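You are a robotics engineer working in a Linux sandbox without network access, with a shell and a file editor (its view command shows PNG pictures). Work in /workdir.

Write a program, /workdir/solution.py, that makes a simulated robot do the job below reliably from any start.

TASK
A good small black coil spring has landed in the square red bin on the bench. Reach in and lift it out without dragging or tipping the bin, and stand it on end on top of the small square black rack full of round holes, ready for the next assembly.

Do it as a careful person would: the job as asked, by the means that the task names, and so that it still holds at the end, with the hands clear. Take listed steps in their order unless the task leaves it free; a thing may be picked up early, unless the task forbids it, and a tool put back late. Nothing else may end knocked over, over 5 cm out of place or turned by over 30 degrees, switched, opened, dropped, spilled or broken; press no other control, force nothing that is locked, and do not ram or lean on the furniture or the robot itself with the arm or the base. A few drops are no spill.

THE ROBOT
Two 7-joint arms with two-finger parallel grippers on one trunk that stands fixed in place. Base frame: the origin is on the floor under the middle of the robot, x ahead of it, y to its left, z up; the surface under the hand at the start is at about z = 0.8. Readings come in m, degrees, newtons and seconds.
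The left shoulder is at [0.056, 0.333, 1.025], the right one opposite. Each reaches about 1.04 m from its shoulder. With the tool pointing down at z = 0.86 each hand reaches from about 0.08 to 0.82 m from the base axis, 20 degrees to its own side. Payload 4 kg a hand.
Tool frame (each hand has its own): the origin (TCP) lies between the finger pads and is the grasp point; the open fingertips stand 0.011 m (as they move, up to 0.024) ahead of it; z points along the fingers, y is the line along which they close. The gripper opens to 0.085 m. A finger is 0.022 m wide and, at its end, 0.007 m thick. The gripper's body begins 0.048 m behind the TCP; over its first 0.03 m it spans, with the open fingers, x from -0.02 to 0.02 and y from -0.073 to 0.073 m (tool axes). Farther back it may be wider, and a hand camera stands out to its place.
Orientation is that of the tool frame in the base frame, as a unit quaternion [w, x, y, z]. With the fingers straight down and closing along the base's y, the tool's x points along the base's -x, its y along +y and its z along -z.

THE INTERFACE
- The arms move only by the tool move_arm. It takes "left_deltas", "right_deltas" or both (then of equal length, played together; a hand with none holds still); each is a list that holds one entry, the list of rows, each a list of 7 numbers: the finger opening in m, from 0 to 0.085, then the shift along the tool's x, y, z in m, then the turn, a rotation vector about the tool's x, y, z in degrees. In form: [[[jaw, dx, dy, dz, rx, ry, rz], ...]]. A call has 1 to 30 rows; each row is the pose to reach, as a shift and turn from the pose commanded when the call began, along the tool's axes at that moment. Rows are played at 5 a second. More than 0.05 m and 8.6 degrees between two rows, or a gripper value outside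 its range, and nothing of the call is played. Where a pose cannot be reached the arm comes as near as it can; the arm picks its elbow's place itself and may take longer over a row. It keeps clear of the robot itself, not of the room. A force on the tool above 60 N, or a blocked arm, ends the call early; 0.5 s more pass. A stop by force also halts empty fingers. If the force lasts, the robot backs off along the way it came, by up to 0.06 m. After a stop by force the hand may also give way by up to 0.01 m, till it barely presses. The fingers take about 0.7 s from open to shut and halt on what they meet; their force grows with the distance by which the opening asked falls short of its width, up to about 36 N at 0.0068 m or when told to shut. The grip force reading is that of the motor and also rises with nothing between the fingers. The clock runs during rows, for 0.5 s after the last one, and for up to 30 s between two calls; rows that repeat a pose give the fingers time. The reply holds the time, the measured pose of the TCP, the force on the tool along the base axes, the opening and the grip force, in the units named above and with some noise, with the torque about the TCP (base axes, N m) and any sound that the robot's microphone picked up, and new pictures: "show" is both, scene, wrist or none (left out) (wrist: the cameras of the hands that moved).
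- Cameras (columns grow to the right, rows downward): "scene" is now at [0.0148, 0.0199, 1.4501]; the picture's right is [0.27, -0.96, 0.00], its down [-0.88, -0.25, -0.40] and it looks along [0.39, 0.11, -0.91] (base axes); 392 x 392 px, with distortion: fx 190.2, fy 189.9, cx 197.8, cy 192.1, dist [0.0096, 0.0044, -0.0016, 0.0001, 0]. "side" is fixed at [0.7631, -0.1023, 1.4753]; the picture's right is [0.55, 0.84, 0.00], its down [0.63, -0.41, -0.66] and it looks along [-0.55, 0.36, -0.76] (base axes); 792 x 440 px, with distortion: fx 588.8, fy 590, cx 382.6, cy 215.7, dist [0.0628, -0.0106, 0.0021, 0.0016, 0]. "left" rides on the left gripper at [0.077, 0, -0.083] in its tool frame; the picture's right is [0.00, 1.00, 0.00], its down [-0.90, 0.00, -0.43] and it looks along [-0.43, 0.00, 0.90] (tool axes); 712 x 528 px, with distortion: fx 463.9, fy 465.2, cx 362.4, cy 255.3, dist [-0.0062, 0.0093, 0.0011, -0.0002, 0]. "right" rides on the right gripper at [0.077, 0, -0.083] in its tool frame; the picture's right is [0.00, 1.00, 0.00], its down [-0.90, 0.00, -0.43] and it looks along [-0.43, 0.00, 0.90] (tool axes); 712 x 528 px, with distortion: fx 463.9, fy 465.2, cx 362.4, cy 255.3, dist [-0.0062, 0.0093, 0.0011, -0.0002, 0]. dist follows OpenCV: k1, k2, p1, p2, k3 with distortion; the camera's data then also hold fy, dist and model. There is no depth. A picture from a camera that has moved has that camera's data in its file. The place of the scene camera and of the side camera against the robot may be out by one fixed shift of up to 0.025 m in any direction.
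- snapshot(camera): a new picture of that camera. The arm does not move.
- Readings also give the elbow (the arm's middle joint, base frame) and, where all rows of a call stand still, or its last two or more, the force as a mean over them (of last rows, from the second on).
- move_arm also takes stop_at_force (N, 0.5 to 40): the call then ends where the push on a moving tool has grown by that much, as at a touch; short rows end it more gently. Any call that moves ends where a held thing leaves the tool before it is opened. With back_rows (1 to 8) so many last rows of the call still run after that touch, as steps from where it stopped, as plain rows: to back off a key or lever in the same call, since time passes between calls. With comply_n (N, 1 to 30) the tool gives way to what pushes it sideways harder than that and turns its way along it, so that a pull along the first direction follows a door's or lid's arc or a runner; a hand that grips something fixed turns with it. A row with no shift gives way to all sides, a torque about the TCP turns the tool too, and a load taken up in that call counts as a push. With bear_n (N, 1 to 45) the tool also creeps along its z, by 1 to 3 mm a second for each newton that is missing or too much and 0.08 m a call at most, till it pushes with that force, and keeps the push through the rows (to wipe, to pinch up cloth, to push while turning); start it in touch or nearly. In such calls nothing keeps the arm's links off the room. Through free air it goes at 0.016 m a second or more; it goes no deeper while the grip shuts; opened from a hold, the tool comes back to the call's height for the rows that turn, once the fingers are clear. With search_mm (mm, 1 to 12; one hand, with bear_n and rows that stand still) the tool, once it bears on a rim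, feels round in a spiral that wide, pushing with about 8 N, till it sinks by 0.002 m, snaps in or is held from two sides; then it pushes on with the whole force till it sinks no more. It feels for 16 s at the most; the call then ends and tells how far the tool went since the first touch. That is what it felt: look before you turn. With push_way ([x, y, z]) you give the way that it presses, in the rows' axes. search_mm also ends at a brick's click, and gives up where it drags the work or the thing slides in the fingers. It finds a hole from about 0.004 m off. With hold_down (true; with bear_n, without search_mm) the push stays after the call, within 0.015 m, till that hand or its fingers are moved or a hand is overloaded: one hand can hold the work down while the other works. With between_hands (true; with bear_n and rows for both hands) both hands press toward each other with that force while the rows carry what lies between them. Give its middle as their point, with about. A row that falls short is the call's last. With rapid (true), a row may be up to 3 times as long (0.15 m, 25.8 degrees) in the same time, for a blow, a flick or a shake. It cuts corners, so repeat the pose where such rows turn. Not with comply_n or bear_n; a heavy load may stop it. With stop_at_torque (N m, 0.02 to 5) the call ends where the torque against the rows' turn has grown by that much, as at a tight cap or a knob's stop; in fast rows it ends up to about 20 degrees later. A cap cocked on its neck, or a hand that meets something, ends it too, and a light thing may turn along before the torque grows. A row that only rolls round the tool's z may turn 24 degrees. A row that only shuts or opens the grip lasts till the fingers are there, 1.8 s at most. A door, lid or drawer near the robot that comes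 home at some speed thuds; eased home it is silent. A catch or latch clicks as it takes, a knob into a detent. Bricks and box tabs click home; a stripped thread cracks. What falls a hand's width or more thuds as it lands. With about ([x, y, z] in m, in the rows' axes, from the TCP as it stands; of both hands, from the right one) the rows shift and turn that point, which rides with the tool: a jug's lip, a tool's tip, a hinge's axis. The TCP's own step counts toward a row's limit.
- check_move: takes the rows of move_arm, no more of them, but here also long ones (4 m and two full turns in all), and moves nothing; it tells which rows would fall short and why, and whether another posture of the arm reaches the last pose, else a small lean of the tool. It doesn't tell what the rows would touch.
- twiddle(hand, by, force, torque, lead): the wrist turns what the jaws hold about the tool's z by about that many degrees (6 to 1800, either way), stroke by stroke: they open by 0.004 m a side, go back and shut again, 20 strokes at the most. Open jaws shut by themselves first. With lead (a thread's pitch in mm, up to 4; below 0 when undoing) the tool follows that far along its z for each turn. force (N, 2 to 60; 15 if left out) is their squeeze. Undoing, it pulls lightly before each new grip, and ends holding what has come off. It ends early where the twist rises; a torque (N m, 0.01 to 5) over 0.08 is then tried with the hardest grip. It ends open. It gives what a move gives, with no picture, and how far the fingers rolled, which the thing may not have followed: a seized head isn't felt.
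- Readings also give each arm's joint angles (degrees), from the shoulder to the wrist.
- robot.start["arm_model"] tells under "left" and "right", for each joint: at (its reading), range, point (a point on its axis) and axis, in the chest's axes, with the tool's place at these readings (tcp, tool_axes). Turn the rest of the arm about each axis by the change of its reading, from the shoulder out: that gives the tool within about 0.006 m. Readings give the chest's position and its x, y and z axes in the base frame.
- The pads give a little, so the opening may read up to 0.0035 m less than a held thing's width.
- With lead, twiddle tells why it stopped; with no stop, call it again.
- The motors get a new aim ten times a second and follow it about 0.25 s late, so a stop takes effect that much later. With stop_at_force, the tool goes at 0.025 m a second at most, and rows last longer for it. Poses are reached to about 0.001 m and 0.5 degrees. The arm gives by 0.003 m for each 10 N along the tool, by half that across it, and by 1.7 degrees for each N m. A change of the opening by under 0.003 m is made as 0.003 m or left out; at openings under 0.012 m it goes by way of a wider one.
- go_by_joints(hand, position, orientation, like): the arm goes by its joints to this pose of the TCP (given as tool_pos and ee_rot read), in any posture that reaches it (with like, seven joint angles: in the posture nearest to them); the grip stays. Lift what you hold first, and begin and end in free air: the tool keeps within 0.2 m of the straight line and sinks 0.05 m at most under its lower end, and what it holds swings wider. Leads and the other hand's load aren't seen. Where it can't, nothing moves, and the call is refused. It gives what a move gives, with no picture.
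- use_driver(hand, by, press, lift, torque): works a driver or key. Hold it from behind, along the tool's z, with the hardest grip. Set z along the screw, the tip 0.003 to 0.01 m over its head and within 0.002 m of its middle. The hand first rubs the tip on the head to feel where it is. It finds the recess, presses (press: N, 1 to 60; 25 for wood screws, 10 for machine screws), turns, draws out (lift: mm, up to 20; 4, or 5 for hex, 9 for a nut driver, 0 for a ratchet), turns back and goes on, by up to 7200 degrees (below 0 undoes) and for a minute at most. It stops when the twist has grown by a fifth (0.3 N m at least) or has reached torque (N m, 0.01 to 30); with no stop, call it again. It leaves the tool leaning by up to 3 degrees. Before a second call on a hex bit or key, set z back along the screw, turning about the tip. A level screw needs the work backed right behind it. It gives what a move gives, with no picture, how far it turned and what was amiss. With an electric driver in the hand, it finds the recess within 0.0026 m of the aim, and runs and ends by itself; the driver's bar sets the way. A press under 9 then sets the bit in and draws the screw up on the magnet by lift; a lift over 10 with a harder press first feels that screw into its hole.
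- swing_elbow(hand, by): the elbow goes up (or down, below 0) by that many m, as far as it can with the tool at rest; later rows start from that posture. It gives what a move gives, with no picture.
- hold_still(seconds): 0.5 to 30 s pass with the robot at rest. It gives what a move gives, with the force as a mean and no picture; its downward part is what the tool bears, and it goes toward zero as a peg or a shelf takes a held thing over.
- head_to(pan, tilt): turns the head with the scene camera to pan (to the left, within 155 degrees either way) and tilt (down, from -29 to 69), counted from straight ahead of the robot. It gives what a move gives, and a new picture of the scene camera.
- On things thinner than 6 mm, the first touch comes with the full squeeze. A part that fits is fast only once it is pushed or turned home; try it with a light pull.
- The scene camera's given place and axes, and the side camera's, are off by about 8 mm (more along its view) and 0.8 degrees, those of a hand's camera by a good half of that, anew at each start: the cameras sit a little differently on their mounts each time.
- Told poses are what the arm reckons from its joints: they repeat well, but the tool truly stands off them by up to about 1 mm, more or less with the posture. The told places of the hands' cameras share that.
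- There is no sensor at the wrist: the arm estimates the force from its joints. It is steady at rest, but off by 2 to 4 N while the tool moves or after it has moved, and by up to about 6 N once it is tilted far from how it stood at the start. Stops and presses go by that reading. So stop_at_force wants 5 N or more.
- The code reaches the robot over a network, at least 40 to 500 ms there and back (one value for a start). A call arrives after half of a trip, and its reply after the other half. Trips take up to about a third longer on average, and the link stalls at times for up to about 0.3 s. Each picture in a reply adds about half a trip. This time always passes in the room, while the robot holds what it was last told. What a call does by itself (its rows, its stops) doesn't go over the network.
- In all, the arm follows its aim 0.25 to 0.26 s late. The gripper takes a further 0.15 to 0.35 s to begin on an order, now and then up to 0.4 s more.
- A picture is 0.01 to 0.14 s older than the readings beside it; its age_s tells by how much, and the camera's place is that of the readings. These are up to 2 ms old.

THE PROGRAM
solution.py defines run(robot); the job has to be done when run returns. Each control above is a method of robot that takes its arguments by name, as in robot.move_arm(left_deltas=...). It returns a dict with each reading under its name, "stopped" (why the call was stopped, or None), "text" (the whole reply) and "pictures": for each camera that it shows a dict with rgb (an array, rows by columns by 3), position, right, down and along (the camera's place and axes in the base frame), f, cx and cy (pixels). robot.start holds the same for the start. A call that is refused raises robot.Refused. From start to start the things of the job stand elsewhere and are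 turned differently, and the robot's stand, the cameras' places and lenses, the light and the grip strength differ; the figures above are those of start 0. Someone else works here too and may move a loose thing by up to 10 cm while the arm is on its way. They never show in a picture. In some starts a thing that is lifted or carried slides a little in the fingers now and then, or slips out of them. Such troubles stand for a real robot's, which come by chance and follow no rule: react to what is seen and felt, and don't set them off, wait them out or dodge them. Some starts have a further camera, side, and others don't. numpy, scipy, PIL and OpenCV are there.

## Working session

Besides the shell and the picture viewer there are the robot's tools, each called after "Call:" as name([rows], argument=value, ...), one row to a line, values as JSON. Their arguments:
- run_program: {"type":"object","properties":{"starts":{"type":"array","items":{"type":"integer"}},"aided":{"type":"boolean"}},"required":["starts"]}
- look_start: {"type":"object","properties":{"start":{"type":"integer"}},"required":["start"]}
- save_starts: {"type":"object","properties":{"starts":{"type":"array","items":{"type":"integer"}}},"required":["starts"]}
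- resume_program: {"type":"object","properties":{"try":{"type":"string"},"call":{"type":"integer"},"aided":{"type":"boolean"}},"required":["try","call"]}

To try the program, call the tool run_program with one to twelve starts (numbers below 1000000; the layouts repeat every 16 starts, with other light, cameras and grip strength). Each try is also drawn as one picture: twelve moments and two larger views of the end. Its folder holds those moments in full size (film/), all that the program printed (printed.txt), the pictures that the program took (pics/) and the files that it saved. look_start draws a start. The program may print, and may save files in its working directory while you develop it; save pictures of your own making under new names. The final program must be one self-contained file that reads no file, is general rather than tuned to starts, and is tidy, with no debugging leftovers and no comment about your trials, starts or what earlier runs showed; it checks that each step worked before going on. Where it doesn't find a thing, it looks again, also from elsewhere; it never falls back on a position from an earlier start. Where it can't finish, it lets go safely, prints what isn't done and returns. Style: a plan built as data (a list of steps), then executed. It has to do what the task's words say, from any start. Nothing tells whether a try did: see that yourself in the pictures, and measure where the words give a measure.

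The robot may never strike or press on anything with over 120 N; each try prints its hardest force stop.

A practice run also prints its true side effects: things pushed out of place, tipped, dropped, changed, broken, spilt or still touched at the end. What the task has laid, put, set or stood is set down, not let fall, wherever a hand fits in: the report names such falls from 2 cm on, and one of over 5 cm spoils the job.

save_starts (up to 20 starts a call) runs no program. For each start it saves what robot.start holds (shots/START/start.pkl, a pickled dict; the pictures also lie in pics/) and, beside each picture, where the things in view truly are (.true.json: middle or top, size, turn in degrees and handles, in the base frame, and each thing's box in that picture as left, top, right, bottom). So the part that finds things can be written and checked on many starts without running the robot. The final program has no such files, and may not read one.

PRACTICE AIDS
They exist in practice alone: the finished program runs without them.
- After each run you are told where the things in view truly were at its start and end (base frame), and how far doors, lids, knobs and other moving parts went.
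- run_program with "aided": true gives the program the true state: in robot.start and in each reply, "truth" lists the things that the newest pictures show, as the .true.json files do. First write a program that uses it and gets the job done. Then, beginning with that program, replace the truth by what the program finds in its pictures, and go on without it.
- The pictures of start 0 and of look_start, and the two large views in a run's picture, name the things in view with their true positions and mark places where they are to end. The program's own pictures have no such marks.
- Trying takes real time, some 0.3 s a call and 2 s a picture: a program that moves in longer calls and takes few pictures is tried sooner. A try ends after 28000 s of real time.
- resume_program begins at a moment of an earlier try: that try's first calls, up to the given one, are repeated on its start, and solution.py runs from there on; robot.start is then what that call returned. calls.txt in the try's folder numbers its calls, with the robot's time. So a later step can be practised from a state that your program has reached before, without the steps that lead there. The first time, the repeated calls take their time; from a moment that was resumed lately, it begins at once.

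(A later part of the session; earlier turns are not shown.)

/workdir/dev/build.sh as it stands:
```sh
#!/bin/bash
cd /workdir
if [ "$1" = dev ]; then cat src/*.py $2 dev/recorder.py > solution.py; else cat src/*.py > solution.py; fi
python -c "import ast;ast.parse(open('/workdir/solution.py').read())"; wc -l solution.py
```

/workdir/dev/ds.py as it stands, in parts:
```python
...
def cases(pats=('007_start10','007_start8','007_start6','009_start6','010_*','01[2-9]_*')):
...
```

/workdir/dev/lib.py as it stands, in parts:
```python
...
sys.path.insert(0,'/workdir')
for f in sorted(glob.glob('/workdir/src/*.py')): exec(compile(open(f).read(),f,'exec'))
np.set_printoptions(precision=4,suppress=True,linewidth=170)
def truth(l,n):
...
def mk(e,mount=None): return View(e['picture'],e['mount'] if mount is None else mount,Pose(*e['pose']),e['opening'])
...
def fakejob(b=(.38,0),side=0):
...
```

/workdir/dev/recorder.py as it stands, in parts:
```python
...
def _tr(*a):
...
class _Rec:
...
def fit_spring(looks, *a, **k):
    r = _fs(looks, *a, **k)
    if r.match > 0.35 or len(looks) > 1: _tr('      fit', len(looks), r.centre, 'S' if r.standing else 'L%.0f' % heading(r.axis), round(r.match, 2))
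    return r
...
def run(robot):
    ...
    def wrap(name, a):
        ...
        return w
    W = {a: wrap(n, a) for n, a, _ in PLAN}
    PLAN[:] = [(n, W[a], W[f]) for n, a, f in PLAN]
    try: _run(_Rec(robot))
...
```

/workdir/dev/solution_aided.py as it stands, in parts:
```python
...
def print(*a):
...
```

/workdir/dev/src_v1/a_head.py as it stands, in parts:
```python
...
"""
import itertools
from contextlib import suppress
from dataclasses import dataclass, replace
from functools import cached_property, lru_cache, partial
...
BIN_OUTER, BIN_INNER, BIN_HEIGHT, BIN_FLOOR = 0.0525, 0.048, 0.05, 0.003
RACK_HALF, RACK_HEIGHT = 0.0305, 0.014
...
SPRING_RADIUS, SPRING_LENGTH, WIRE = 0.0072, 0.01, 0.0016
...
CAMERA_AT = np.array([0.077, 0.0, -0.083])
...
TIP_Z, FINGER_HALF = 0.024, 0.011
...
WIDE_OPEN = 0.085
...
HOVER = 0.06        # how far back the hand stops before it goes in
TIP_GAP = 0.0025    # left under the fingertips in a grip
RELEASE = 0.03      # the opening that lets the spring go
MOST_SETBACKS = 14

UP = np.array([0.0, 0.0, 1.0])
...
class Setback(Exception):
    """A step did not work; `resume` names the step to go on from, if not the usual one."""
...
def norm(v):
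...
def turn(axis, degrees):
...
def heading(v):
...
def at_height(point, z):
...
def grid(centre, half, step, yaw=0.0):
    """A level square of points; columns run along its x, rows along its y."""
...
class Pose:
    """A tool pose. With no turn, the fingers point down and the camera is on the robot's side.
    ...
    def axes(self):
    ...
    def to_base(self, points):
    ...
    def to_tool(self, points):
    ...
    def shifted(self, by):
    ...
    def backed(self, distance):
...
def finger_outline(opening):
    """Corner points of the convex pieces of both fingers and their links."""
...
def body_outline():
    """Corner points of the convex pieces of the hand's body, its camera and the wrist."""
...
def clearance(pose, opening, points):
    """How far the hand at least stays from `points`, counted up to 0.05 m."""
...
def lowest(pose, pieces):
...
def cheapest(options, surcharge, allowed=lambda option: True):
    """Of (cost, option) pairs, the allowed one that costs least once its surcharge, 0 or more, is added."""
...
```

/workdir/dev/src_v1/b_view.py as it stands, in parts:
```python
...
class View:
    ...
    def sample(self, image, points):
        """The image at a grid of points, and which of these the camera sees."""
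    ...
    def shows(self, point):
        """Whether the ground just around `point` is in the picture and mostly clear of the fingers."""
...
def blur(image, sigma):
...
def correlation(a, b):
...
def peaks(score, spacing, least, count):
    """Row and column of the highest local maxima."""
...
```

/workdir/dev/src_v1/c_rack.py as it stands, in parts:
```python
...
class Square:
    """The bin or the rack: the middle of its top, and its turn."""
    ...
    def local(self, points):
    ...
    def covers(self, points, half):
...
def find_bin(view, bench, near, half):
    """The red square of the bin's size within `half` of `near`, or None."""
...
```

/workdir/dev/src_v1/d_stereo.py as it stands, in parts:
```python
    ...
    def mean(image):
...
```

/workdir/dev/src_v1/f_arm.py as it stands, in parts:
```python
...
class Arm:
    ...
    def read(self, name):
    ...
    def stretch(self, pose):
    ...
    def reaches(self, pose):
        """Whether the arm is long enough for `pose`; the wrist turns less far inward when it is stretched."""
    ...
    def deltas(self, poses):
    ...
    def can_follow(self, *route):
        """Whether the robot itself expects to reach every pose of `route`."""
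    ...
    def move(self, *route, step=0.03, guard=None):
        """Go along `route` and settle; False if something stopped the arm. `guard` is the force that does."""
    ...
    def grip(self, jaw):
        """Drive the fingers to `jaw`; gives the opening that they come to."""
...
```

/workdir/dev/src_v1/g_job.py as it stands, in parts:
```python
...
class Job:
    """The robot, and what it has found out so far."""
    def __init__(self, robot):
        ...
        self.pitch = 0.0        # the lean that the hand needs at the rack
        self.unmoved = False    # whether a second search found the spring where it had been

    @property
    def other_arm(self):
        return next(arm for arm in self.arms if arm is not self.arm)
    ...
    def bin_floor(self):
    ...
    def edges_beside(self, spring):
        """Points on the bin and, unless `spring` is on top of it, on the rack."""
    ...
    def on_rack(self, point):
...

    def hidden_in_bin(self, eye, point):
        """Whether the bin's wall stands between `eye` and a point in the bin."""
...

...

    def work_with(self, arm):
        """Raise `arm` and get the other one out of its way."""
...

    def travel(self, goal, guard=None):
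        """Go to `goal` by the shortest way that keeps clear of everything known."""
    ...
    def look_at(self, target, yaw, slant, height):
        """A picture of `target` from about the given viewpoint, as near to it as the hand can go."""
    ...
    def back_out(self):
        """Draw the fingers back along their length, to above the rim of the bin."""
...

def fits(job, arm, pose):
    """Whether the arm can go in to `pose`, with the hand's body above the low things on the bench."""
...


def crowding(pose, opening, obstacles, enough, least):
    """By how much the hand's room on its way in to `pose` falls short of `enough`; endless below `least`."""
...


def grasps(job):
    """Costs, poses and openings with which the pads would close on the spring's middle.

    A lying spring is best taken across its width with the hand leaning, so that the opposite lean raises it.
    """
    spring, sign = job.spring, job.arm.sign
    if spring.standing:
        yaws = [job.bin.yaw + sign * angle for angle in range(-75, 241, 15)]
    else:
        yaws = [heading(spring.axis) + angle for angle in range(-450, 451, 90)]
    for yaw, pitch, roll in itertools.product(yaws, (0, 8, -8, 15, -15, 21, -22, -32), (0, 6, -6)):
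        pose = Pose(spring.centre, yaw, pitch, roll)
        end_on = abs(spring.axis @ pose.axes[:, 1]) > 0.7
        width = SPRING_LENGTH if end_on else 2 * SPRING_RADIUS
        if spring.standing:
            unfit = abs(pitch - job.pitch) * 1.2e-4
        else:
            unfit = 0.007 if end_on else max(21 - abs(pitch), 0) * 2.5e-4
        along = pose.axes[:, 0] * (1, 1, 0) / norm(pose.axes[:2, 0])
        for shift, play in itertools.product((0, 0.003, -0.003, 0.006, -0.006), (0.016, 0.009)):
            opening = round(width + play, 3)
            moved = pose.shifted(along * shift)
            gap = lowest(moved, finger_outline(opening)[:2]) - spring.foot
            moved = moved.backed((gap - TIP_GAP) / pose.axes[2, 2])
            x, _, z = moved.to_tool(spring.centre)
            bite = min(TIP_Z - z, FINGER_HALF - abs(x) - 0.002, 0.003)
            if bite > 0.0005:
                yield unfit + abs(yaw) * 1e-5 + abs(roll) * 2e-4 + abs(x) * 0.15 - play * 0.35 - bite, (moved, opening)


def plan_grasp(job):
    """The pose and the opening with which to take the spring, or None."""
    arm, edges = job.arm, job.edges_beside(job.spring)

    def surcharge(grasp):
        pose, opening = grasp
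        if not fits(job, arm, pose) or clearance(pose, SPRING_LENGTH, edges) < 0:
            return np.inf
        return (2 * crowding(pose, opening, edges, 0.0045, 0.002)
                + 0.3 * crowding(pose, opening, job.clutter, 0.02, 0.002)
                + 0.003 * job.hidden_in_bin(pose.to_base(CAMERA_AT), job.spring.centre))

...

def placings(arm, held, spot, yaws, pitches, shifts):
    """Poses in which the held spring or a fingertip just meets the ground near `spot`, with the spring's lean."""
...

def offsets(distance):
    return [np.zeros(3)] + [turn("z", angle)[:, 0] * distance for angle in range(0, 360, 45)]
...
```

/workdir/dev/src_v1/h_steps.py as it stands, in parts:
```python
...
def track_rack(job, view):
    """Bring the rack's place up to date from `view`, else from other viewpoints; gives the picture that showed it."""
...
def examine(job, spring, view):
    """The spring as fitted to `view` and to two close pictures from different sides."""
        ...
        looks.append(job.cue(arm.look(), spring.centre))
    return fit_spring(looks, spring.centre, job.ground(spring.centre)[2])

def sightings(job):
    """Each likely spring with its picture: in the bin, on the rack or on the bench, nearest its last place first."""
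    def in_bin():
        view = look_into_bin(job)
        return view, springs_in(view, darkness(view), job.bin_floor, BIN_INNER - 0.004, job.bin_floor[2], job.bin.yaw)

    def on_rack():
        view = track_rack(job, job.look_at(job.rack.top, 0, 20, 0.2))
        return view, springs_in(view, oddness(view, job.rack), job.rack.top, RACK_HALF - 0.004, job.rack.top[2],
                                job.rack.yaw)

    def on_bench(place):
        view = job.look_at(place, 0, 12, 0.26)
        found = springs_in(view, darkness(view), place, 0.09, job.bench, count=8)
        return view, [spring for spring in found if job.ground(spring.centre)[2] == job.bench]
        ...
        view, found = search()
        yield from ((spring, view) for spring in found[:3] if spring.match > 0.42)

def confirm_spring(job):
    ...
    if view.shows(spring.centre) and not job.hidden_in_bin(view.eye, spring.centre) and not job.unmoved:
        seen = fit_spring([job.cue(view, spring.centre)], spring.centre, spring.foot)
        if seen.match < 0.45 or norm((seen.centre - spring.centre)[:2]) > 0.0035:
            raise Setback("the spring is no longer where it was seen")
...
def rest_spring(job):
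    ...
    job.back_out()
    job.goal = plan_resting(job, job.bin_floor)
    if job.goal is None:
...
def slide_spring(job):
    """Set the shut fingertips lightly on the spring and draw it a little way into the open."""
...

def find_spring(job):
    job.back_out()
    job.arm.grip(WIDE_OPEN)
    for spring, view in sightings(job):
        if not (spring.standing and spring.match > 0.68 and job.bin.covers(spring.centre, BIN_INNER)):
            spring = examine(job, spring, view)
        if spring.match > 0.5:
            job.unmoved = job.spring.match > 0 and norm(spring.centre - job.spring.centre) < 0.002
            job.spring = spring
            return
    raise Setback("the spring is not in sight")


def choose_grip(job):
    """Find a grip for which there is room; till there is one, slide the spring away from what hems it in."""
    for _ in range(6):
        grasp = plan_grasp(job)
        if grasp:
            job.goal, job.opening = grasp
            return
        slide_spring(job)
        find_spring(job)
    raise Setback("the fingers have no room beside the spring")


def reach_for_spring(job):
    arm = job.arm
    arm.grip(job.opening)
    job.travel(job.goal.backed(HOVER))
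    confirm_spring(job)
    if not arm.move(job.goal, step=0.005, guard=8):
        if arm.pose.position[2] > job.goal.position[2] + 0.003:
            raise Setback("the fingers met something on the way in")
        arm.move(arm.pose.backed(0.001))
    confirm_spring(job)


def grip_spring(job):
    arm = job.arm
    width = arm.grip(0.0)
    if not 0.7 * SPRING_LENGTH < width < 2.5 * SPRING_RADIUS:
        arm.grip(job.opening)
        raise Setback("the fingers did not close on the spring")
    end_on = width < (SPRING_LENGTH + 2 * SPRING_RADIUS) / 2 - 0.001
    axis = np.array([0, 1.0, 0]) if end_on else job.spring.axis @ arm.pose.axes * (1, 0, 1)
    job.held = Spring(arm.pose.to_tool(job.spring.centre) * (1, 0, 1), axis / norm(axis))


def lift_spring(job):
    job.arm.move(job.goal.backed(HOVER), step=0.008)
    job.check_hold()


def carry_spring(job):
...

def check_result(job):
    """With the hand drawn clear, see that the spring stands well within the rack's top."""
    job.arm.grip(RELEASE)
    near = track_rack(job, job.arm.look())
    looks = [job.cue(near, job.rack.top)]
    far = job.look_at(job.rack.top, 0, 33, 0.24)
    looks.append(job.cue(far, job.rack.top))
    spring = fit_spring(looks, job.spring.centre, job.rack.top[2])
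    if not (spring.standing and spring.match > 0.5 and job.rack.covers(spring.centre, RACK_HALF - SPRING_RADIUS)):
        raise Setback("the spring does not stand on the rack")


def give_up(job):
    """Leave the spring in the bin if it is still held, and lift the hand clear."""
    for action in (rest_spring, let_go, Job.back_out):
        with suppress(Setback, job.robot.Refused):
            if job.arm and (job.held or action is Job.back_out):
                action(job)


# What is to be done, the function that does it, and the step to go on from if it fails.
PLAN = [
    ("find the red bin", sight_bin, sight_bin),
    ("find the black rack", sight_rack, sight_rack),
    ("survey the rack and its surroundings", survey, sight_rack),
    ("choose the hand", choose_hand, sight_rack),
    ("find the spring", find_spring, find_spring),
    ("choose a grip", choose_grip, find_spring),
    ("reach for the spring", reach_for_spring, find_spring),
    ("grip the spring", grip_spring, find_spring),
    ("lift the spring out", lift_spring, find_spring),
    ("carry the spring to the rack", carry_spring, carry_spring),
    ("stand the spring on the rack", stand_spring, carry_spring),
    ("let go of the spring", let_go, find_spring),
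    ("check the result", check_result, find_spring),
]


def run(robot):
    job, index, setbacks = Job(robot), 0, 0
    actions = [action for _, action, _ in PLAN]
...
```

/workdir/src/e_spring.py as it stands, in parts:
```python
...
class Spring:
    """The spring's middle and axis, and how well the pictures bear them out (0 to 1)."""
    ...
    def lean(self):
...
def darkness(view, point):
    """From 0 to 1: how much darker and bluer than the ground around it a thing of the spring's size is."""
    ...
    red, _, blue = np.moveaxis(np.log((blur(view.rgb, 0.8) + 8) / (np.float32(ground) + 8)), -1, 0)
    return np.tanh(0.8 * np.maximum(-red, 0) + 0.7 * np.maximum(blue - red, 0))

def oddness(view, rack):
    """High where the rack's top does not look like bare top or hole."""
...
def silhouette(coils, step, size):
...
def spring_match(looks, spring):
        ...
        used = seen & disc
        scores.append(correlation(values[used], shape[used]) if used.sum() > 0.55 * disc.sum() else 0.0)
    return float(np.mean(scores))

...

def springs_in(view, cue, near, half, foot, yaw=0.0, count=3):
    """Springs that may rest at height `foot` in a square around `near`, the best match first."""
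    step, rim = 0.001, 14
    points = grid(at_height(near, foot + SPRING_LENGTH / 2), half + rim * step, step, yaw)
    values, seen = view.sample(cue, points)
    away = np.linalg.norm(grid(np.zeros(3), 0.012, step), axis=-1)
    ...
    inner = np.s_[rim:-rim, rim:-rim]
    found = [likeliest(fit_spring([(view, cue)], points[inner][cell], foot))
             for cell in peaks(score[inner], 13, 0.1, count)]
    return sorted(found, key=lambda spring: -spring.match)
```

```bash
cd /workdir/dev; cat > t_n4.py <<'E'
from ds import *
import lib
GL=lib.fit_spring.__globals__
G={}
for name,i,e,s,L in cases():
    if s.centre[2]>0.815 or 'find_spring' not in e['tag']: continue
    if name=='010_start0' and 38<=i<70 or name=='010_start7' and 40<=i<49: continue
    k=(name,tuple(np.round(s.centre/0.002)),tuple(np.round(s.axis,1)))
    G.setdefault(k,[]).append((i,e,s))
D=[]
for (name,*_),g in G.items():
    first=[x for x in g if 'examine' not in x[1]['tag']][:1]; rest=[x for x in g if 'examine' in x[1]['tag']][:2]
    if not first or not rest: continue
    i,e,s=first[0]; v=mk(e); inbin='look_into_bin' in e['tag']
    if (name,i) in (('010_start2',13),('010_start7',14)): rest=rest[1:] if i==13 else rest[1:]
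    D.append((name,i,s,inbin,find_bin(v,.8,s.centre,.14) if inbin else None,[v]+[mk(x[1]) for x in rest]))
def mkmatch(mode):
  def sm(looks,spring):
    step=0.0005; patch=grid(np.zeros(3),0.012,step)[...,:2]
    disc,coils,scores=np.linalg.norm(patch,axis=-1)<0.012,spring.coils(),[]
    for view,cue in looks:
        sight=spring.centre-view.eye; right=np.cross(view.axes[:,1],sight)
        across=np.array([right/norm(right),np.cross(sight,right)/norm(sight)/norm(right)])
        rays=coils-view.eye
        shape=silhouette(rays@across.T*(sight@sight/(rays@sight))[...,None],step,len(patch))
        values,seen=view.sample(cue,spring.centre+patch@across); used=seen&disc
        if used.sum()<.55*disc.sum(): scores.append(0.);continue
        if mode[0]=='g':
            a,b=[np.array(np.gradient(blur(im,mode[1])))[:,used] for im in(values,shape)]
            scores.append(correlation(a,b))
        elif mode[0]=='h':
            w=blur(used,mode[1])+1e-6; scores.append(correlation(*[(im-blur(im*used,mode[1])/w)[used] for im in(values,shape)]))
        else: scores.append(correlation(values[used],shape[used]))
    return float(np.mean(scores))
  return sm
def mkdark(kr,kb,ks=2.2):
  def dk(view,point):
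    size=int(ks*SPRING_RADIUS*view.lens[0,0]/norm(point-view.eye))*2+1
    chequer=np.uint8(np.indices(view.grey.shape).sum(0)%2*255)
    ground=cv2.medianBlur(np.where(view.free[...,None]>0,view.rgb,chequer[...,None]),size)
    red,_,blue=np.moveaxis(np.log((blur(view.rgb,0.8)+8)/(np.float32(ground)+8)),-1,0)
    return np.tanh(kr*np.maximum(-red,0)+kb*np.maximum(blue-red,0))
  return dk
for mode,kr,kb in eval(sys.argv[1]):
    GL['spring_match']=mkmatch(mode); dk=mkdark(kr,kb); R=[]; t0=time.time()
    for name,i,s,inbin,b,vs in D:
        v=vs[0]; looks=[(w,dk(w,s.centre)) for w in vs]
        if inbin: F=springs_in(v,looks[0][1],at_height(b.top,.803),BIN_INNER-.004,.803,b.yaw)
        else:
            ray=v.axes[:,2]; c=v.eye+ray*(.8-v.eye[2])/ray[2]; F=springs_in(v,looks[0][1],c,.11,.8,count=6)
        T=[f for f in F if norm((f.centre-s.centre)[:2])<.008]; W=[f for f in F if norm((f.centre-s.centre)[:2])>=.008]
        a,l=fit_spring(looks,(T[0] if T else s).centre,round(s.foot,3)); f=likeliest([a,l])
        wf=likeliest(fit_spring(looks,W[0].centre,.803 if inbin else .8)).match if W else 0
        R.append((T[0].match if T else 0,W[0].match if W else 0,f.match,wf,(a.match-l.match)*(1 if s.standing else -1),np.degrees(np.arccos(min(1,abs(f.axis@s.axis)))),inbin))
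    R=np.array(R); print(mode,kr,kb,'%.0fs'%(time.time()-t0))
    for m in(1,0):
        r=R[R[:,6]==m]; so=np.sort(r,0).round(2); print('   ',m,'T1',so[:3,0],'F1',so[-2:,1],'T3',so[:3,2],'F3',so[-2:,3],'margin',so[:2,4],'ang',so[-3:,5].round(0))
E
python t_n4.py "[(('f',),.8,.7),(('f',),.5,1.2),(('g',1.0),.8,.7),(('g',1.8),.8,.7),(('g',1.8),.5,1.2),(('g',1.8),1.2,1.2),(('h',8),.8,.7)]"
```

```text
('f',) 0.8 0.7 39s
    1 T1 [0.77 0.85 0.87] F1 [0.78 0.78] T3 [0.72 0.85 0.85] F3 [0.75 0.75] margin [0.07 0.07] ang [ 4.  6. 88.]
    0 T1 [0.66 0.74 0.9 ] F1 [0.86 0.87] T3 [0.64 0.67 0.86] F3 [0.68 0.71] margin [0.05 0.07] ang [1. 2. 9.]
('f',) 0.5 1.2 40s
    1 T1 [0.76 0.85 0.88] F1 [0.8 0.8] T3 [0.72 0.85 0.85] F3 [0.74 0.75] margin [0.07 0.07] ang [ 5.  6. 89.]
    0 T1 [0.   0.58 0.73] F1 [0.87 0.88] T3 [0.6  0.64 0.81] F3 [0.66 0.72] margin [0.05 0.07] ang [ 2.  6. 47.]
('g', 1.0) 0.8 0.7 55s
    1 T1 [0.69 0.72 0.73] F1 [0.57 0.6 ] T3 [0.65 0.65 0.67] F3 [0.49 0.51] margin [0.09 0.12] ang [ 5.  5. 86.]
    0 T1 [0.5  0.66 0.76] F1 [0.66 0.68] T3 [0.44 0.55 0.72] F3 [0.47 0.5 ] margin [0.14 0.15] ang [1. 2. 4.]
('g', 1.8) 0.8 0.7 56s
    1 T1 [0.78 0.79 0.81] F1 [0.65 0.65] T3 [0.74 0.75 0.76] F3 [0.61 0.61] margin [0.09 0.1 ] ang [ 5.  5. 90.]
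    0 T1 [0.65 0.67 0.85] F1 [0.74 0.76] T3 [0.6  0.6  0.83] F3 [0.57 0.59] margin [0.11 0.12] ang [1. 1. 1.]
('g', 1.8) 0.5 1.2 53s
    1 T1 [0.77 0.78 0.78] F1 [0.67 0.69] T3 [0.74 0.75 0.75] F3 [0.6  0.62] margin [0.09 0.09] ang [ 5.  6. 89.]
    0 T1 [0.   0.57 0.59] F1 [0.75 0.78] T3 [0.54 0.55 0.77] F3 [0.56 0.61] margin [0.11 0.12] ang [2. 3. 3.]
('g', 1.8) 1.2 1.2 48s
    1 T1 [0.72 0.74 0.75] F1 [0.65 0.67] T3 [0.7  0.71 0.73] F3 [0.61 0.62] margin [0.04 0.05] ang [ 4. 85. 86.]
    0 T1 [0.63 0.67 0.83] F1 [0.75 0.76] T3 [0.59 0.59 0.81] F3 [0.58 0.59] margin [0.09 0.11] ang [1. 2. 2.]
('h', 8) 0.8 0.7 50s
    1 T1 [0.79 0.8  0.81] F1 [0.64 0.64] T3 [0.76 0.76 0.76] F3 [0.6  0.61] margin [0.09 0.1 ] ang [ 5.  5. 90.]
    0 T1 [0.57 0.66 0.86] F1 [0.76 0.77] T3 [0.58 0.59 0.81] F3 [0.57 0.59] margin [0.1  0.12] ang [1. 2. 2.]
```

```bash
cd /workdir; python - <<'E'
def sub(f,a,b):
    s=open(f).read(); assert s.count(a)==1,(f,a,s.count(a)); open(f,'w').write(s.replace(a,b))
def between(f,a,b,new):
    s=open(f).read(); i=s.index(a); j=s.index(b,i) if b else len(s); open(f,'w').write(s[:i]+new+s[j:])
E_='src/e_spring.py'; G='src/g_job.py'; H='src/h_steps.py'; A='src/a_head.py'
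sub(E_,"""        scores.append(correlation(values[used], shape[used]) if used.sum() > 0.55 * disc.sum() else 0.0)
""","""        slopes = [np.array(np.gradient(blur(image, 1.3)))[:, used] for image in (values, shape)]
        scores.append(correlation(*slopes) if used.sum() > 0.55 * disc.sum() else 0.0)
""")
sub(E_,"""    return np.tanh(0.8 * np.maximum(-red, 0) + 0.7 * np.maximum(blue - red, 0))""","""    return np.tanh(0.8 * np.maximum(-red, 0) + 0.7 * np.maximum(blue - red, 0)) * view.free""")
sub(A,"MOST_SETBACKS = 14\n","SURE, LIKELY = 0.68, 0.48     # how well pictures must match the spring to be believed, and to be followed up\n")
sub(A,"import itertools\n","import itertools\nfrom collections import Counter, namedtuple\n")
between(G,"    def hidden_in_bin","    def work_with",'''    def behind_bin(self, eye, point):
        """Whether a wall of the bin stands between `eye` and a spring at `point`."""
        at_rim = point + (eye - point) * (self.bin.top[2] - point[2]) / (eye[2] - point[2])
        outward = np.abs(self.bin.local(np.linspace(point, at_rim, 12)[3:])[:, :2]).max(1)
        return bool(((outward > BIN_INNER - 0.005) & (outward < BIN_OUTER + 0.005)).any())

    def cue(self, view, point):
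        """`view` with the picture in which a spring at `point` would stand out."""
        return view, oddness(view, self.rack) if self.on_rack(point) else darkness(view, point)

''')
sub(G,"job.hidden_in_bin(","job.behind_bin(")
sub(G,"""        self.unmoved = False    # whether a second search found the spring where it had been
""","""        self.unmoved = False    # whether a second search found the spring where it had been
        self.decoys = []        # places where something looked like it, but the fingers found nothing
        self.drag = np.zeros(3)     # how far the bin has gone along when the spring was slid
""")
between(G,"def fits(","def crowding",'''def in_reach(arm, pose):
    return arm.reaches(pose) and arm.reaches(pose.backed(HOVER))


''')
between(G,"def grasps(job)","def placings",'''def grasps(job):
    """Costs, poses and openings with which the pads would close on the spring's middle.

    A lying spring is best taken across its width with the hand leaning, so that the opposite lean raises it.
    """
    spring, sign = job.spring, job.arm.sign
    if spring.standing:
        yaws = [job.bin.yaw + sign * angle for angle in range(-75, 241, 15)]
    else:
        yaws = [heading(spring.axis) + angle for angle in range(-450, 451, 90)]
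    for yaw, pitch, roll in itertools.product(yaws, (0, 8, -8, 15, -15, 21, -22, -30), (0, 6, -6)):
        pose = Pose(spring.centre, yaw, pitch, roll)
        end_on = abs(spring.axis @ pose.axes[:, 1]) > 0.7
        width = SPRING_LENGTH if end_on else 2 * SPRING_RADIUS
        if spring.standing:
            unfit = abs(pitch - job.pitch) * 1.2e-4
        else:
            unfit = 0.008 + abs(pitch) * 1e-4 if end_on or pitch < 0 else (21 - pitch) * 2e-4
        along = pose.axes[:, 0] * (1, 1, 0) / norm(pose.axes[:2, 0])
        for play in (0.016, 0.008):
            opening = round(width + play, 3)
            under = lowest(pose, finger_outline(opening)[:2]) - spring.foot
            for shift, gap in itertools.product((0, 0.003, -0.003, 0.006, -0.006), (TIP_GAP, 2 * TIP_GAP)):
                offset = along * shift - pose.axes[:, 2] * (under - gap) / pose.axes[2, 2]
                x, _, z = -offset @ pose.axes
                bite = min(TIP_Z - z, FINGER_HALF - abs(x) - 0.002, 0.003)
                if bite > -0.0005:
                    cost = unfit + abs(yaw) * 1e-5 + abs(roll) * 2e-4 + abs(x) * 0.15 - play * 0.35 + gap - bite
                    yield cost, (pose, offset, opening)


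def plan_grasp(job):
    """The pose and the opening with which to take the spring, or None."""
    arm, edges = job.arm, job.edges_beside(job.spring)

    def surcharge(grasp):
        pose, opening = grasp
        if not in_reach(arm, pose) or clearance(pose, SPRING_LENGTH, edges) < 0:
            return np.inf
        return (2 * crowding(pose, opening, edges, 0.0045, 0.002)
                + 0.3 * crowding(pose, opening, job.clutter, 0.02, 0.002)
                + 0.003 * job.behind_bin(pose.to_base(CAMERA_AT), job.spring.centre))

    return cheapest(grasps(job), surcharge, lambda grasp: arm.can_follow(grasp[0].backed(HOVER), grasp[0]))[1]


def plan_slide(job):
    """A pose with the shut fingertips on top of the spring, and a stroke from there into the open; or None.

    A lying spring is rolled wherever it can be, since skidding it would drag the bin along.
    """
    arm, spring = job.arm, job.spring
    obstacles = np.vstack([job.edges_beside(spring), job.clutter])

    def hemmed_in(way):
        return np.exp(-np.linalg.norm(obstacles - spring.centre - way * 0.012, axis=1) / 0.01).sum()

    def gain(way):
        return (hemmed_in(0 * way) - hemmed_in(way)) * (1 - 0.99 * (way @ spring.axis) ** 2) ** 8

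    way = max(offsets(1.0, job.bin.yaw if spring.standing else heading(spring.axis))[1:], key=gain)
    on_top = at_height(spring.centre, 2 * spring.centre[2] - spring.foot + TIP_Z)
    poses = [Pose(on_top + shift, job.bin.yaw + arm.sign * yaw)
             for yaw in (0, 90) for shift in grid(np.zeros(3), 0.01, 0.001).reshape(-1, 3)]
    options = [(norm(pose.position - on_top + way * 0.002) + 0.003 * abs(way @ pose.axes[:, 1]), pose)
               for pose in poses if in_reach(arm, pose)]
    _, pose = cheapest(options, lambda pose: crowding(pose, 0.0, obstacles, 0.002, 0.0015))
    return pose and (pose, way * np.clip(0.015 - 1.5 * (pose.position - on_top) @ way, 0.008, 0.018))


''')
sub(G,"yield cost, (pose, offset, opening)","yield cost, (pose.shifted(offset), opening)")
between(G,"def offsets(",None,'''def offsets(distance, yaw=0.0):
    return [np.zeros(3)] + [turn("z", yaw + angle)[:, 0] * distance for angle in range(0, 360, 45)]


def plan_standing(job, arm, held, allowed=lambda pose: True):
    """The cost and the pose with which `arm` best stands the held spring on the rack.

    The spring is wider than it is long: where it cannot be held upright, it settles on its end from a good lean.
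    """
    obstacles = job.obstacles
    options = [(lean * 6e-4 + 0.03 * (lean > 11) + shift * 0.6 + abs(pose.yaw) * 2e-5, pose) for lean, shift, pose in
               placings(arm, held, job.rack.top, range(-70, 241, 10), range(-57, 22, 3), offsets(0.008)) if lean < 38]

    def surcharge(pose):
        if not in_reach(arm, pose):
            return np.inf
        return (crowding(pose, RELEASE, obstacles, 0.025, 0.004) + 0.25 * max(arm.stretch(pose.backed(HOVER)) - 0.7, 0)
                + 0.5 * max(job.bench + BIN_HEIGHT + 0.01 - lowest(pose, body_outline()), 0))

    return cheapest(options, surcharge, allowed)


def plan_resting(job):
    """A pose in which to lay or stand the spring in the middle of the bin, for a better grip; or None."""
    arm, obstacles = job.arm, job.obstacles
    options = [(min(lean, 90 - lean) * 3e-4 + abs(pose.pitch) * 1e-4 + shift * 0.2 + abs(pose.yaw) * 1e-5, pose)
               for lean, shift, pose in
               placings(arm, job.held, job.bin_floor, range(-45, 226, 45), range(-30, 22, 3), offsets(0.012))]

    def surcharge(pose):
        return 2 * crowding(pose, RELEASE, obstacles, 0.006, 0.002) if in_reach(arm, pose) else np.inf

    return cheapest(options, surcharge, lambda pose: arm.can_follow(pose.backed(HOVER), pose))[1]


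''')
s=open(H).read().replace("job.hidden_in_bin(","job.behind_bin(").replace("plan_resting(job, job.bin_floor)","plan_resting(job)"); open(H,'w').write(s)
sub(H,"    return fit_spring(looks, spring.centre, job.ground(spring.centre)[2])","    return likeliest(fit_spring(looks, spring.centre, job.ground(spring.centre)[2]))")
sub(H,"        return view, springs_in(view, darkness(view), job.bin_floor, BIN_INNER - 0.004, job.bin_floor[2], job.bin.yaw)","        return view, springs_in(job.cue(view, job.bin_floor), job.bin_floor, BIN_INNER - 0.004, job.bin.yaw)")
sub(H,"""        return view, springs_in(view, oddness(view, job.rack), job.rack.top, RACK_HALF - 0.004, job.rack.top[2],
                                job.rack.yaw)""","        return view, springs_in(job.cue(view, job.rack.top), job.rack.top, RACK_HALF - 0.004, job.rack.yaw)")
sub(H,"springs_in(view, darkness(view), place, 0.09, job.bench, count=8)","springs_in((view, darkness(view, place)), place, 0.09, count=8)")
sub(H,"if spring.match > 0.42)","if spring.match > LIKELY)")
sub(E_,'''def springs_in(view, cue, near, half, foot, yaw=0.0, count=3):
    """Springs that may rest at height `foot` in a square around `near`, the best match first."""
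    step, rim = 0.001, 14
    points = grid(at_height(near, foot + SPRING_LENGTH / 2), half + rim * step, step, yaw)
''','''def springs_in(look, ground, half, yaw=0.0, count=3):
    """Springs that may rest in a level square around the point `ground`, the best match first."""
    (view, cue), step, rim = look, 0.001, 14
    points = grid(ground + UP * SPRING_LENGTH / 2, half + rim * step, step, yaw)
''')
sub(E_,"""    found = [likeliest(fit_spring([(view, cue)], points[inner][cell], foot))
             for cell in peaks(score[inner], 13, 0.1, count)]""","""    found = [likeliest(fit_spring([look], points[inner][cell], ground[2]))
             for cell in peaks(score[inner], 13, 0.1, count)]""")
sub(H,"seen = fit_spring([job.cue(view, spring.centre)], spring.centre, spring.foot)\n        if seen.match < 0.45 or","seen = fit_spring([job.cue(view, spring.centre)], spring.centre, spring.foot)[not spring.standing]\n        if seen.match < 0.4 or")
between(H,"def find_spring(job)","def reach_for_spring",'''def find_spring(job):
    """Search till the spring is seen for sure; failing that, settle for what resembles it most."""
    job.back_out()
    job.arm.grip(WIDE_OPEN)
    found = []
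    for spring, view in sightings(job):
        if not (spring.standing and spring.match > 0.85 and job.bin.covers(spring.centre, BIN_INNER)):
            spring = examine(job, spring, view)
        if spring.match > LIKELY and all(norm(spring.centre - decoy) > 0.005 for decoy in job.decoys):
            found.append(spring)
            if spring.match > SURE:
                break
    if not found:
        raise Setback("the spring is not in sight")
    spring = likeliest(found)
    job.unmoved = job.spring.match > 0 and norm(spring.centre - job.spring.centre) < 0.002
    job.spring = spring


def choose_grip(job):
    """Find a grip for which there is room; till there is one, slide the spring away from what hems it in."""
    for _ in range(6):
        grasp, before = plan_grasp(job), job.bin
        if grasp:
            job.goal, job.opening = grasp
            return
        if norm(job.drag) > 0.007:
            raise Setback("sliding the spring any farther would drag the bin")
        slide_spring(job)
        find_spring(job)
        job.drag += job.bin.top - before.top
    raise Setback("the fingers have no room beside the spring")


''')
between(H,"def grip_spring(job)","def lift_spring",'''def grip_spring(job):
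    arm, spring = job.arm, job.spring
    width = arm.grip(0.0)
    if not 0.7 * SPRING_LENGTH < width < 2.5 * SPRING_RADIUS:
        arm.grip(job.opening)
        if job.unmoved:
            job.decoys.append(spring.centre)
        raise Setback("the fingers did not close on the spring")
    if width < (SPRING_LENGTH + 2 * SPRING_RADIUS) / 2 - 0.001:
        axis = np.array([0, 1.0, 0])
    else:
        axis = turn("y", -arm.pose.pitch)[:, 2 if spring.standing else 0]
    job.held = Spring(arm.pose.to_tool(spring.centre) * (1, 0, 1), axis)


''')
between(H,"def check_result(job)",None,'''def check_result(job):
    """With the hand drawn clear, see that the spring stands well within the rack's top."""
    def in_place(spring):
        return spring.standing and spring.match > LIKELY and job.rack.covers(spring.centre, RACK_HALF - SPRING_RADIUS)

    looks = []
    for slant, height in ((30, 0.18), (8, 0.2)):
        looks.append(job.cue(track_rack(job, job.look_at(job.rack.top, 0, slant, height)), job.rack.top))
    if not in_place(likeliest(fit_spring(looks, job.spring.centre, job.rack.top[2]))):
        find_spring(job)
        if not in_place(job.spring):
            raise Setback("the spring does not stand on the rack", choose_grip)


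def give_up(job):
    """Leave the spring in the bin if it is still held, and lift the hand clear."""
    for action in (rest_spring, let_go, Job.back_out):
        with suppress(Setback, job.robot.Refused):
            if job.arm and (job.held or action is Job.back_out):
                action(job)


# What is to be done, the function that does it, the step to go on from if it fails, and how often it may fail.
Step = namedtuple("Step", "name action fallback retries")
PLAN = [
    Step("find the red bin", sight_bin, sight_bin, 2),
    Step("find the black rack", sight_rack, sight_rack, 2),
    Step("survey the rack and its surroundings", survey, sight_rack, 4),
    Step("choose the hand", choose_hand, sight_rack, 3),
    Step("find the spring", find_spring, find_spring, 3),
    Step("choose a grip", choose_grip, find_spring, 4),
    Step("reach for the spring", reach_for_spring, find_spring, 8),
    Step("grip the spring", grip_spring, find_spring, 6),
    Step("lift the spring out", lift_spring, find_spring, 8),
    Step("carry the spring to the rack", carry_spring, carry_spring, 10),
    Step("stand the spring on the rack", stand_spring, carry_spring, 5),
    Step("let go of the spring", let_go, find_spring, 2),
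    Step("check the result", check_result, find_spring, 4),
]


def run(robot):
    job, index, failures = Job(robot), 0, Counter()
    actions = [step.action for step in PLAN]
    while index < len(PLAN):
        step = PLAN[index]
        try:
            step.action(job)
            index += 1
        except (Setback, robot.Refused) as setback:
            print(f"Could not {step.name}: {setback}.")
            index = actions.index(getattr(setback, "resume", None) or step.fallback)
            failures[step.name] += 1
            if failures[step.name] > step.retries:
                give_up(job)
                print("Giving up. Not done: " + "; ".join(left.name for left in PLAN[index:]) + ".")
                return
    print("The spring stands on the rack.")
''')
R='dev/recorder.py'
sub(R,"""    if r.match > 0.35 or len(looks) > 1: _tr('      fit', len(looks), r.centre, 'S' if r.standing else 'L%.0f' % heading(r.axis), round(r.match, 2))""",
"""    b = likeliest(r)
    if b.match > 0.62 or len(looks) > 1 or _tb.extract_stack()[-2].name == 'confirm_spring': _tr('      fit', len(looks), b.centre, 'S%.2f L%.2f@%.0f' % (r[0].match, r[1].match, heading(r[1].axis)))""")
sub(R,"""    W = {a: wrap(n, a) for n, a, _ in PLAN}
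    PLAN[:] = [(n, W[a], W[f]) for n, a, f in PLAN]""","""    W = {a: wrap(n, a) for n, a, _, _ in PLAN}
    PLAN[:] = [Step(n, W[a], W[f], r) for n, a, f, r in PLAN]""")
E
python - <<'E'
import sys; sys.path.insert(0,'/workdir/dev')
from lib import *
p=Pose(np.zeros(3),0,20); print(UP@p.axes, turn('y',-20)[:,2], np.array([1,0,0])@p.axes, turn('y',-20)[:,0])
E
cat dev/t_cov.py
```

```text
[-0.342   0.     -0.9397] [-0.342  -0.      0.9397] [-0.9397  0.      0.342 ] [0.9397 0.     0.342 ]
exec(open('/workdir/dev/lib.py').read())
j=fakejob(); t0=time.time(); n=0
O=[0,10,20,25,28,31,35,40]
for ox in O:
    out=[]
    for oy in O:
        j.spring=Spring(j.bin_floor+[-ox/1000,-oy/1000,.005],UP); g=plan_grasp(j); n+=1
        if g is None: out.append('        --        '); continue
        p,o=g; c=min(clearance(p.backed(d),o,bin_walls(j.bin)) for d in (0,.015,.03))
        out.append('%4d%4d%3d o%d c%.0f'%(p.yaw,p.pitch,p.roll,o*1000,c*1000)+' ')
    print(ox,'|'.join(out))
print((time.time()-t0)/n)
```

```bash
cd /workdir; cat > dev/ed.py <<'E'
def sub(f,a,b):
    s=open(f).read(); assert s.count(a)==1,(f,a,s.count(a)); open(f,'w').write(s.replace(a,b))
def between(f,a,b,new):
    s=open(f).read(); i=s.index(a); j=s.index(b,i) if b else len(s); open(f,'w').write(s[:i]+new+s[j:])
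A,B,C,D,E_,F,G,H=['/workdir/src/'+n+'.py' for n in('a_head','b_view','c_rack','d_stereo','e_spring','f_arm','g_job','h_steps')]
E
cd dev; python - <<'E'
from ed import *
sub(H,'turn("y", -arm.pose.pitch)','turn("y", arm.pose.pitch)')
sub(E_," * view.free\n","\n")
sub(E_,"""        slopes = [np.array(np.gradient(blur(image, 1.3)))[:, used] for image in (values, shape)]
""","""        weight = blur(seen, 1.3) + 1e-6
        slopes = [np.array(np.gradient(blur(image * seen, 1.3) / weight))[:, used] for image in (values, shape)]
""")
E
cat > t_cf.py <<'E'
from ds import *
R=[];rng=np.random.default_rng(0)
for name,i,e,s,L in cases():
    if 'confirm_spring' not in e['tag'] or s.centre[2]>.815: continue
    v=mk(e); j=fakejob()
    prev=[x for x in L['log'][:i] if 'look_into_bin' in x['tag']][-1]; tb=truth(e,'reject bin') or truth(prev,'reject bin')
    j.bin=Square(at_height(tb['centre'],.85),tb['yaw'])
    if not v.shows(s.centre) or j.behind_bin(v.eye,s.centre): continue
    lk=[(v,darkness(v,s.centre))]; a=fit_spring(lk,s.centre,s.foot)[not s.standing]
    aim=v.pose.to_base(np.array([0,0,.018])); low=aim[2]<.83; gone=norm((aim-s.centre)[:2])>.015 and low
    if gone:
        f=fit_spring(lk,aim,.803); print('gone',name,i,[round(x.match,2) for x in f],[round(norm((x.centre-aim)[:2])*1e3,1) for x in f]); continue
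    R.append((low,a.match,norm((a.centre-s.centre)[:2])*1e3))
    if a.match<.6 or R[-1][2]>2.5: print(name,i,'low' if low else 'hover',s.standing,np.round(R[-1][1:],2))
R=np.array(R)
for l in(0,1): print(l,(R[:,0]==l).sum(),np.percentile(R[R[:,0]==l,1:],[0,10,50,100],axis=0).T.round(2))
E
python t_cf.py
cat > t_cov.py <<'E'
exec(open('/workdir/dev/lib.py').read())
j=fakejob(); t0=time.time(); n=0
O=[0,15,20,25,30,35,40.5]
for ax in ('S',0,90,45):
  print('axis',ax)
  for ox in O[::1 if ax=='S' else 2]:
    out=[]
    for oy in O:
        j.spring=Spring(j.bin_floor+[-ox/1000,-oy/1000,.005],UP) if ax=='S' else Spring(j.bin_floor+[-ox/1000,-oy/1000,.0072],turn('z',ax)[:,0]); g=plan_grasp(j); n+=1
        if g is None: out.append('        --       '); continue
        p,o=g
        out.append('%4d%4d%3d o%d g%.0f'%(p.yaw,p.pitch,p.roll,o*1000,1e3*(lowest(p,finger_outline(o)[:2])-.803))+'')
    print('%4.0f'%ox,'|'.join(out))
print((time.time()-t0)/n)
E
python t_cov.py
```

```text
010_start20 20 low True [0.57 1.02]
010_start21 24 hover False [0.33 1.37]
010_start21 25 low False [ 0.43 12.17]
010_start7 32 hover True [0.9  2.96]
010_start7 49 hover False [0.62 3.94]
010_start7 50 low False [0.39 2.05]
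010_start9 30 low False [0.45 1.33]
0 39 [[0.33 0.84 0.91 0.96]
 [0.03 0.41 1.01 3.94]]
1 33 [[ 0.39  0.6   0.85  0.95]
 [ 0.25  0.33  0.88 12.17]]
axis S
   0    0   0  0 o30 g2| -75   0  0 o22 g2|  90  -8  0 o30 g2|  90   0  0 o30 g2|  90   0  0 o30 g2|  90  -8  0 o30 g2|  90  -8  0 o30 g2
  15  180   0  0 o30 g2|  45 -15  0 o30 g2|  75  -8 -6 o30 g2|  90   0 -6 o30 g2|  90   0 -6 o30 g2|  90  -8 -6 o30 g2|        --       
  20  180   0  0 o30 g2|  15  -8  6 o30 g2| 225  21  0 o30 g2|  75  -8 -6 o22 g2|  90   0 -6 o22 g2|        --       |        --       
  25  180   0  0 o30 g2| 180   0 -6 o30 g2| 195   8 -6 o22 g2|        --       |        --       |        --       |        --       
  30  180   0  0 o30 g2| 180   0 -6 o30 g2| 180   0 -6 o22 g2|        --       |        --       |        --       |        --       
  35  180   8  0 o30 g2| 180   8 -6 o30 g2|        --       |        --       |        --       |        --       |        --       
  40  180   8  0 o30 g2|        --       |        --       |        --       |        --       |        --       |        --       
axis 0
   0    0   8  0 o30 g2|   0   0  6 o30 g2|  90  -8  0 o26 g2|  90 -15  0 o26 g2|  90  -8  0 o26 g2|  90  -8  0 o26 g2|  90  -8  0 o26 g2
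  20  180  21  0 o22 g2| 180   0 -6 o30 g2| 180   0 -6 o22 g5|  90   0 -6 o18 g2|  90   0 -6 o18 g2|  90   0 -6 o26 g5|  90  -8 -6 o18 g2
  30  180   8  0 o30 g2| 180   0 -6 o30 g2| 180   0 -6 o22 g5|        --       |        --       |        --       |        --       
  40  180   8  0 o30 g2| 180   8 -6 o30 g2|        --       |        --       |        --       |        --       |        --       
axis 90
   0   89   8  0 o30 g2|  89   0  0 o30 g2|  89   8  0 o30 g2|  89   0  0 o30 g2|  89   0  0 o30 g2|  89   0  0 o30 g5|  89  -8  0 o30 g2
  20    0  -8  0 o26 g2| 180   0 -6 o26 g2| 180   0 -6 o18 g2|  89   0 -6 o22 g5|  89   0 -6 o22 g5|  89   0 -6 o22 g5|        --       
  30  180   8  0 o26 g2| 180   0 -6 o26 g2| 180   0 -6 o18 g2| 180   0 -6 o18 g5|        --       |        --       |        --       
  40  180   8  0 o26 g2| 180   8 -6 o26 g2| 180   8 -6 o18 g2|        --       |        --       |        --       |        --       
axis 45
   0   45   8  0 o30 g2| 225  21 -6 o30 g2| 225   8 -6 o30 g2| 225   8 -6 o22 g2|        --       |        --       |        --       
  20  225   8  6 o30 g2| 225  21  0 o30 g2| 225  21  0 o30 g2| 225  21  0 o30 g2|        --       |        --       |        --       
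  30         --       |        --       |        --       |        --       |        --       |        --       |        --       
  40         --       |        --       |        --       |        --       |        --       |        --       |        --       
0.8738242575996801
```

```bash
cd /workdir; cat > dev/x_stress.py <<'E'


# ======== DEV: put the spring somewhere awkward, let the program recover
EPISODES = 5
KINDS = ["bin", "bin", "bin", "way", "rack"]
import builtins
def print(*a):
    _tr("  SAY", *a)
def _true(job):
    o = job.robot.move_arm(**job.arm.deltas([job.arm.pose] * 5), show="both")
    T = {t["name"]: t for t in o["truth"]}
    return T.get("coil spring"), T.get("reject bin")
def _state(job):
    t, b = _true(job)
    if not t: return "unseen"
    c = np.array(t["centre"]); r = job.rack.local(c)[:2] * 1000; q = job.bin.local(c)[:2] * 1000
    where = "rack%s" % np.round(r) if job.on_rack(c) else "bin%s" % np.round(q) if job.bin.covers(c, BIN_OUTER) else "bench%s" % c[:2]
    return "%s z%.3f tilt %s axis %.0f bin %s" % (where, c[2], t["tilt"], (t["yaw"] + 90 - job.bin.yaw) % 180, b and b["centre"][:2])
_run0 = run
def run(robot):
    global Job
    job = Job(robot); J0 = Job
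    class J(J0):
        def __new__(c, r): return job
    Job = J
    rng = np.random.default_rng(int(abs(robot.start["left_tool_pos"][0]) * 1e5))
    _run0(robot)
    builtins.print("first:", _state(job)); del PLAN[:4]
    for i in range(EPISODES):
        arm = job.arm
        try:
            _tr("INJECT")
            for f in (find_spring, choose_grip, reach_for_spring, grip_spring, lift_spring): f(job)
            kind = rng.choice(KINDS)
            spot = {"bin": job.bin.top + np.r_[rng.choice([-1, 1], 2) * rng.uniform(.005, .035, 2), 0], "rack": job.rack.top + np.r_[rng.uniform(-.01, .01, 2), 0], "way": job.bin.top + (job.rack.top - job.bin.top) * rng.uniform(.4, .8)}[kind]
            pose = Pose(np.zeros(3), 0, rng.choice([0, 20, 25]))
            if kind == "rack":
                pose = Pose(np.zeros(3), arm.sign * 150, -57); spot = at_height(spot, 0.829)
            else: spot = at_height(spot, 0.872)
            pose = pose.shifted(spot - pose.to_base(job.held.centre))
            if kind == "rack": job.travel(pose.backed(HOVER))
            job.travel(pose)
            job.spring = Spring(spot, UP); job.held = None; arm.grip(0.04)
            if kind == "rack": arm.move(pose.backed(HOVER))
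        except Setback as e:
            _tr("  SETBACK", e); kind = "failed inject"
            if job.held: job.held = None; arm.grip(0.04)
        before = _state(job); t0 = job.robot.last["time_s"]; _tr("EPISODE", i, kind, before); job.drag = np.zeros(3)
        _run0(robot)
        after = _state(job); _tr("RESULT", i, after)
        builtins.print(i, kind, before, "->", after, "%.0fs" % (job.robot.last["time_s"] - t0))
        if after == "unseen": break
E
dev/build.sh dev dev/x_stress.py
```

```text
1409 solution.py
```

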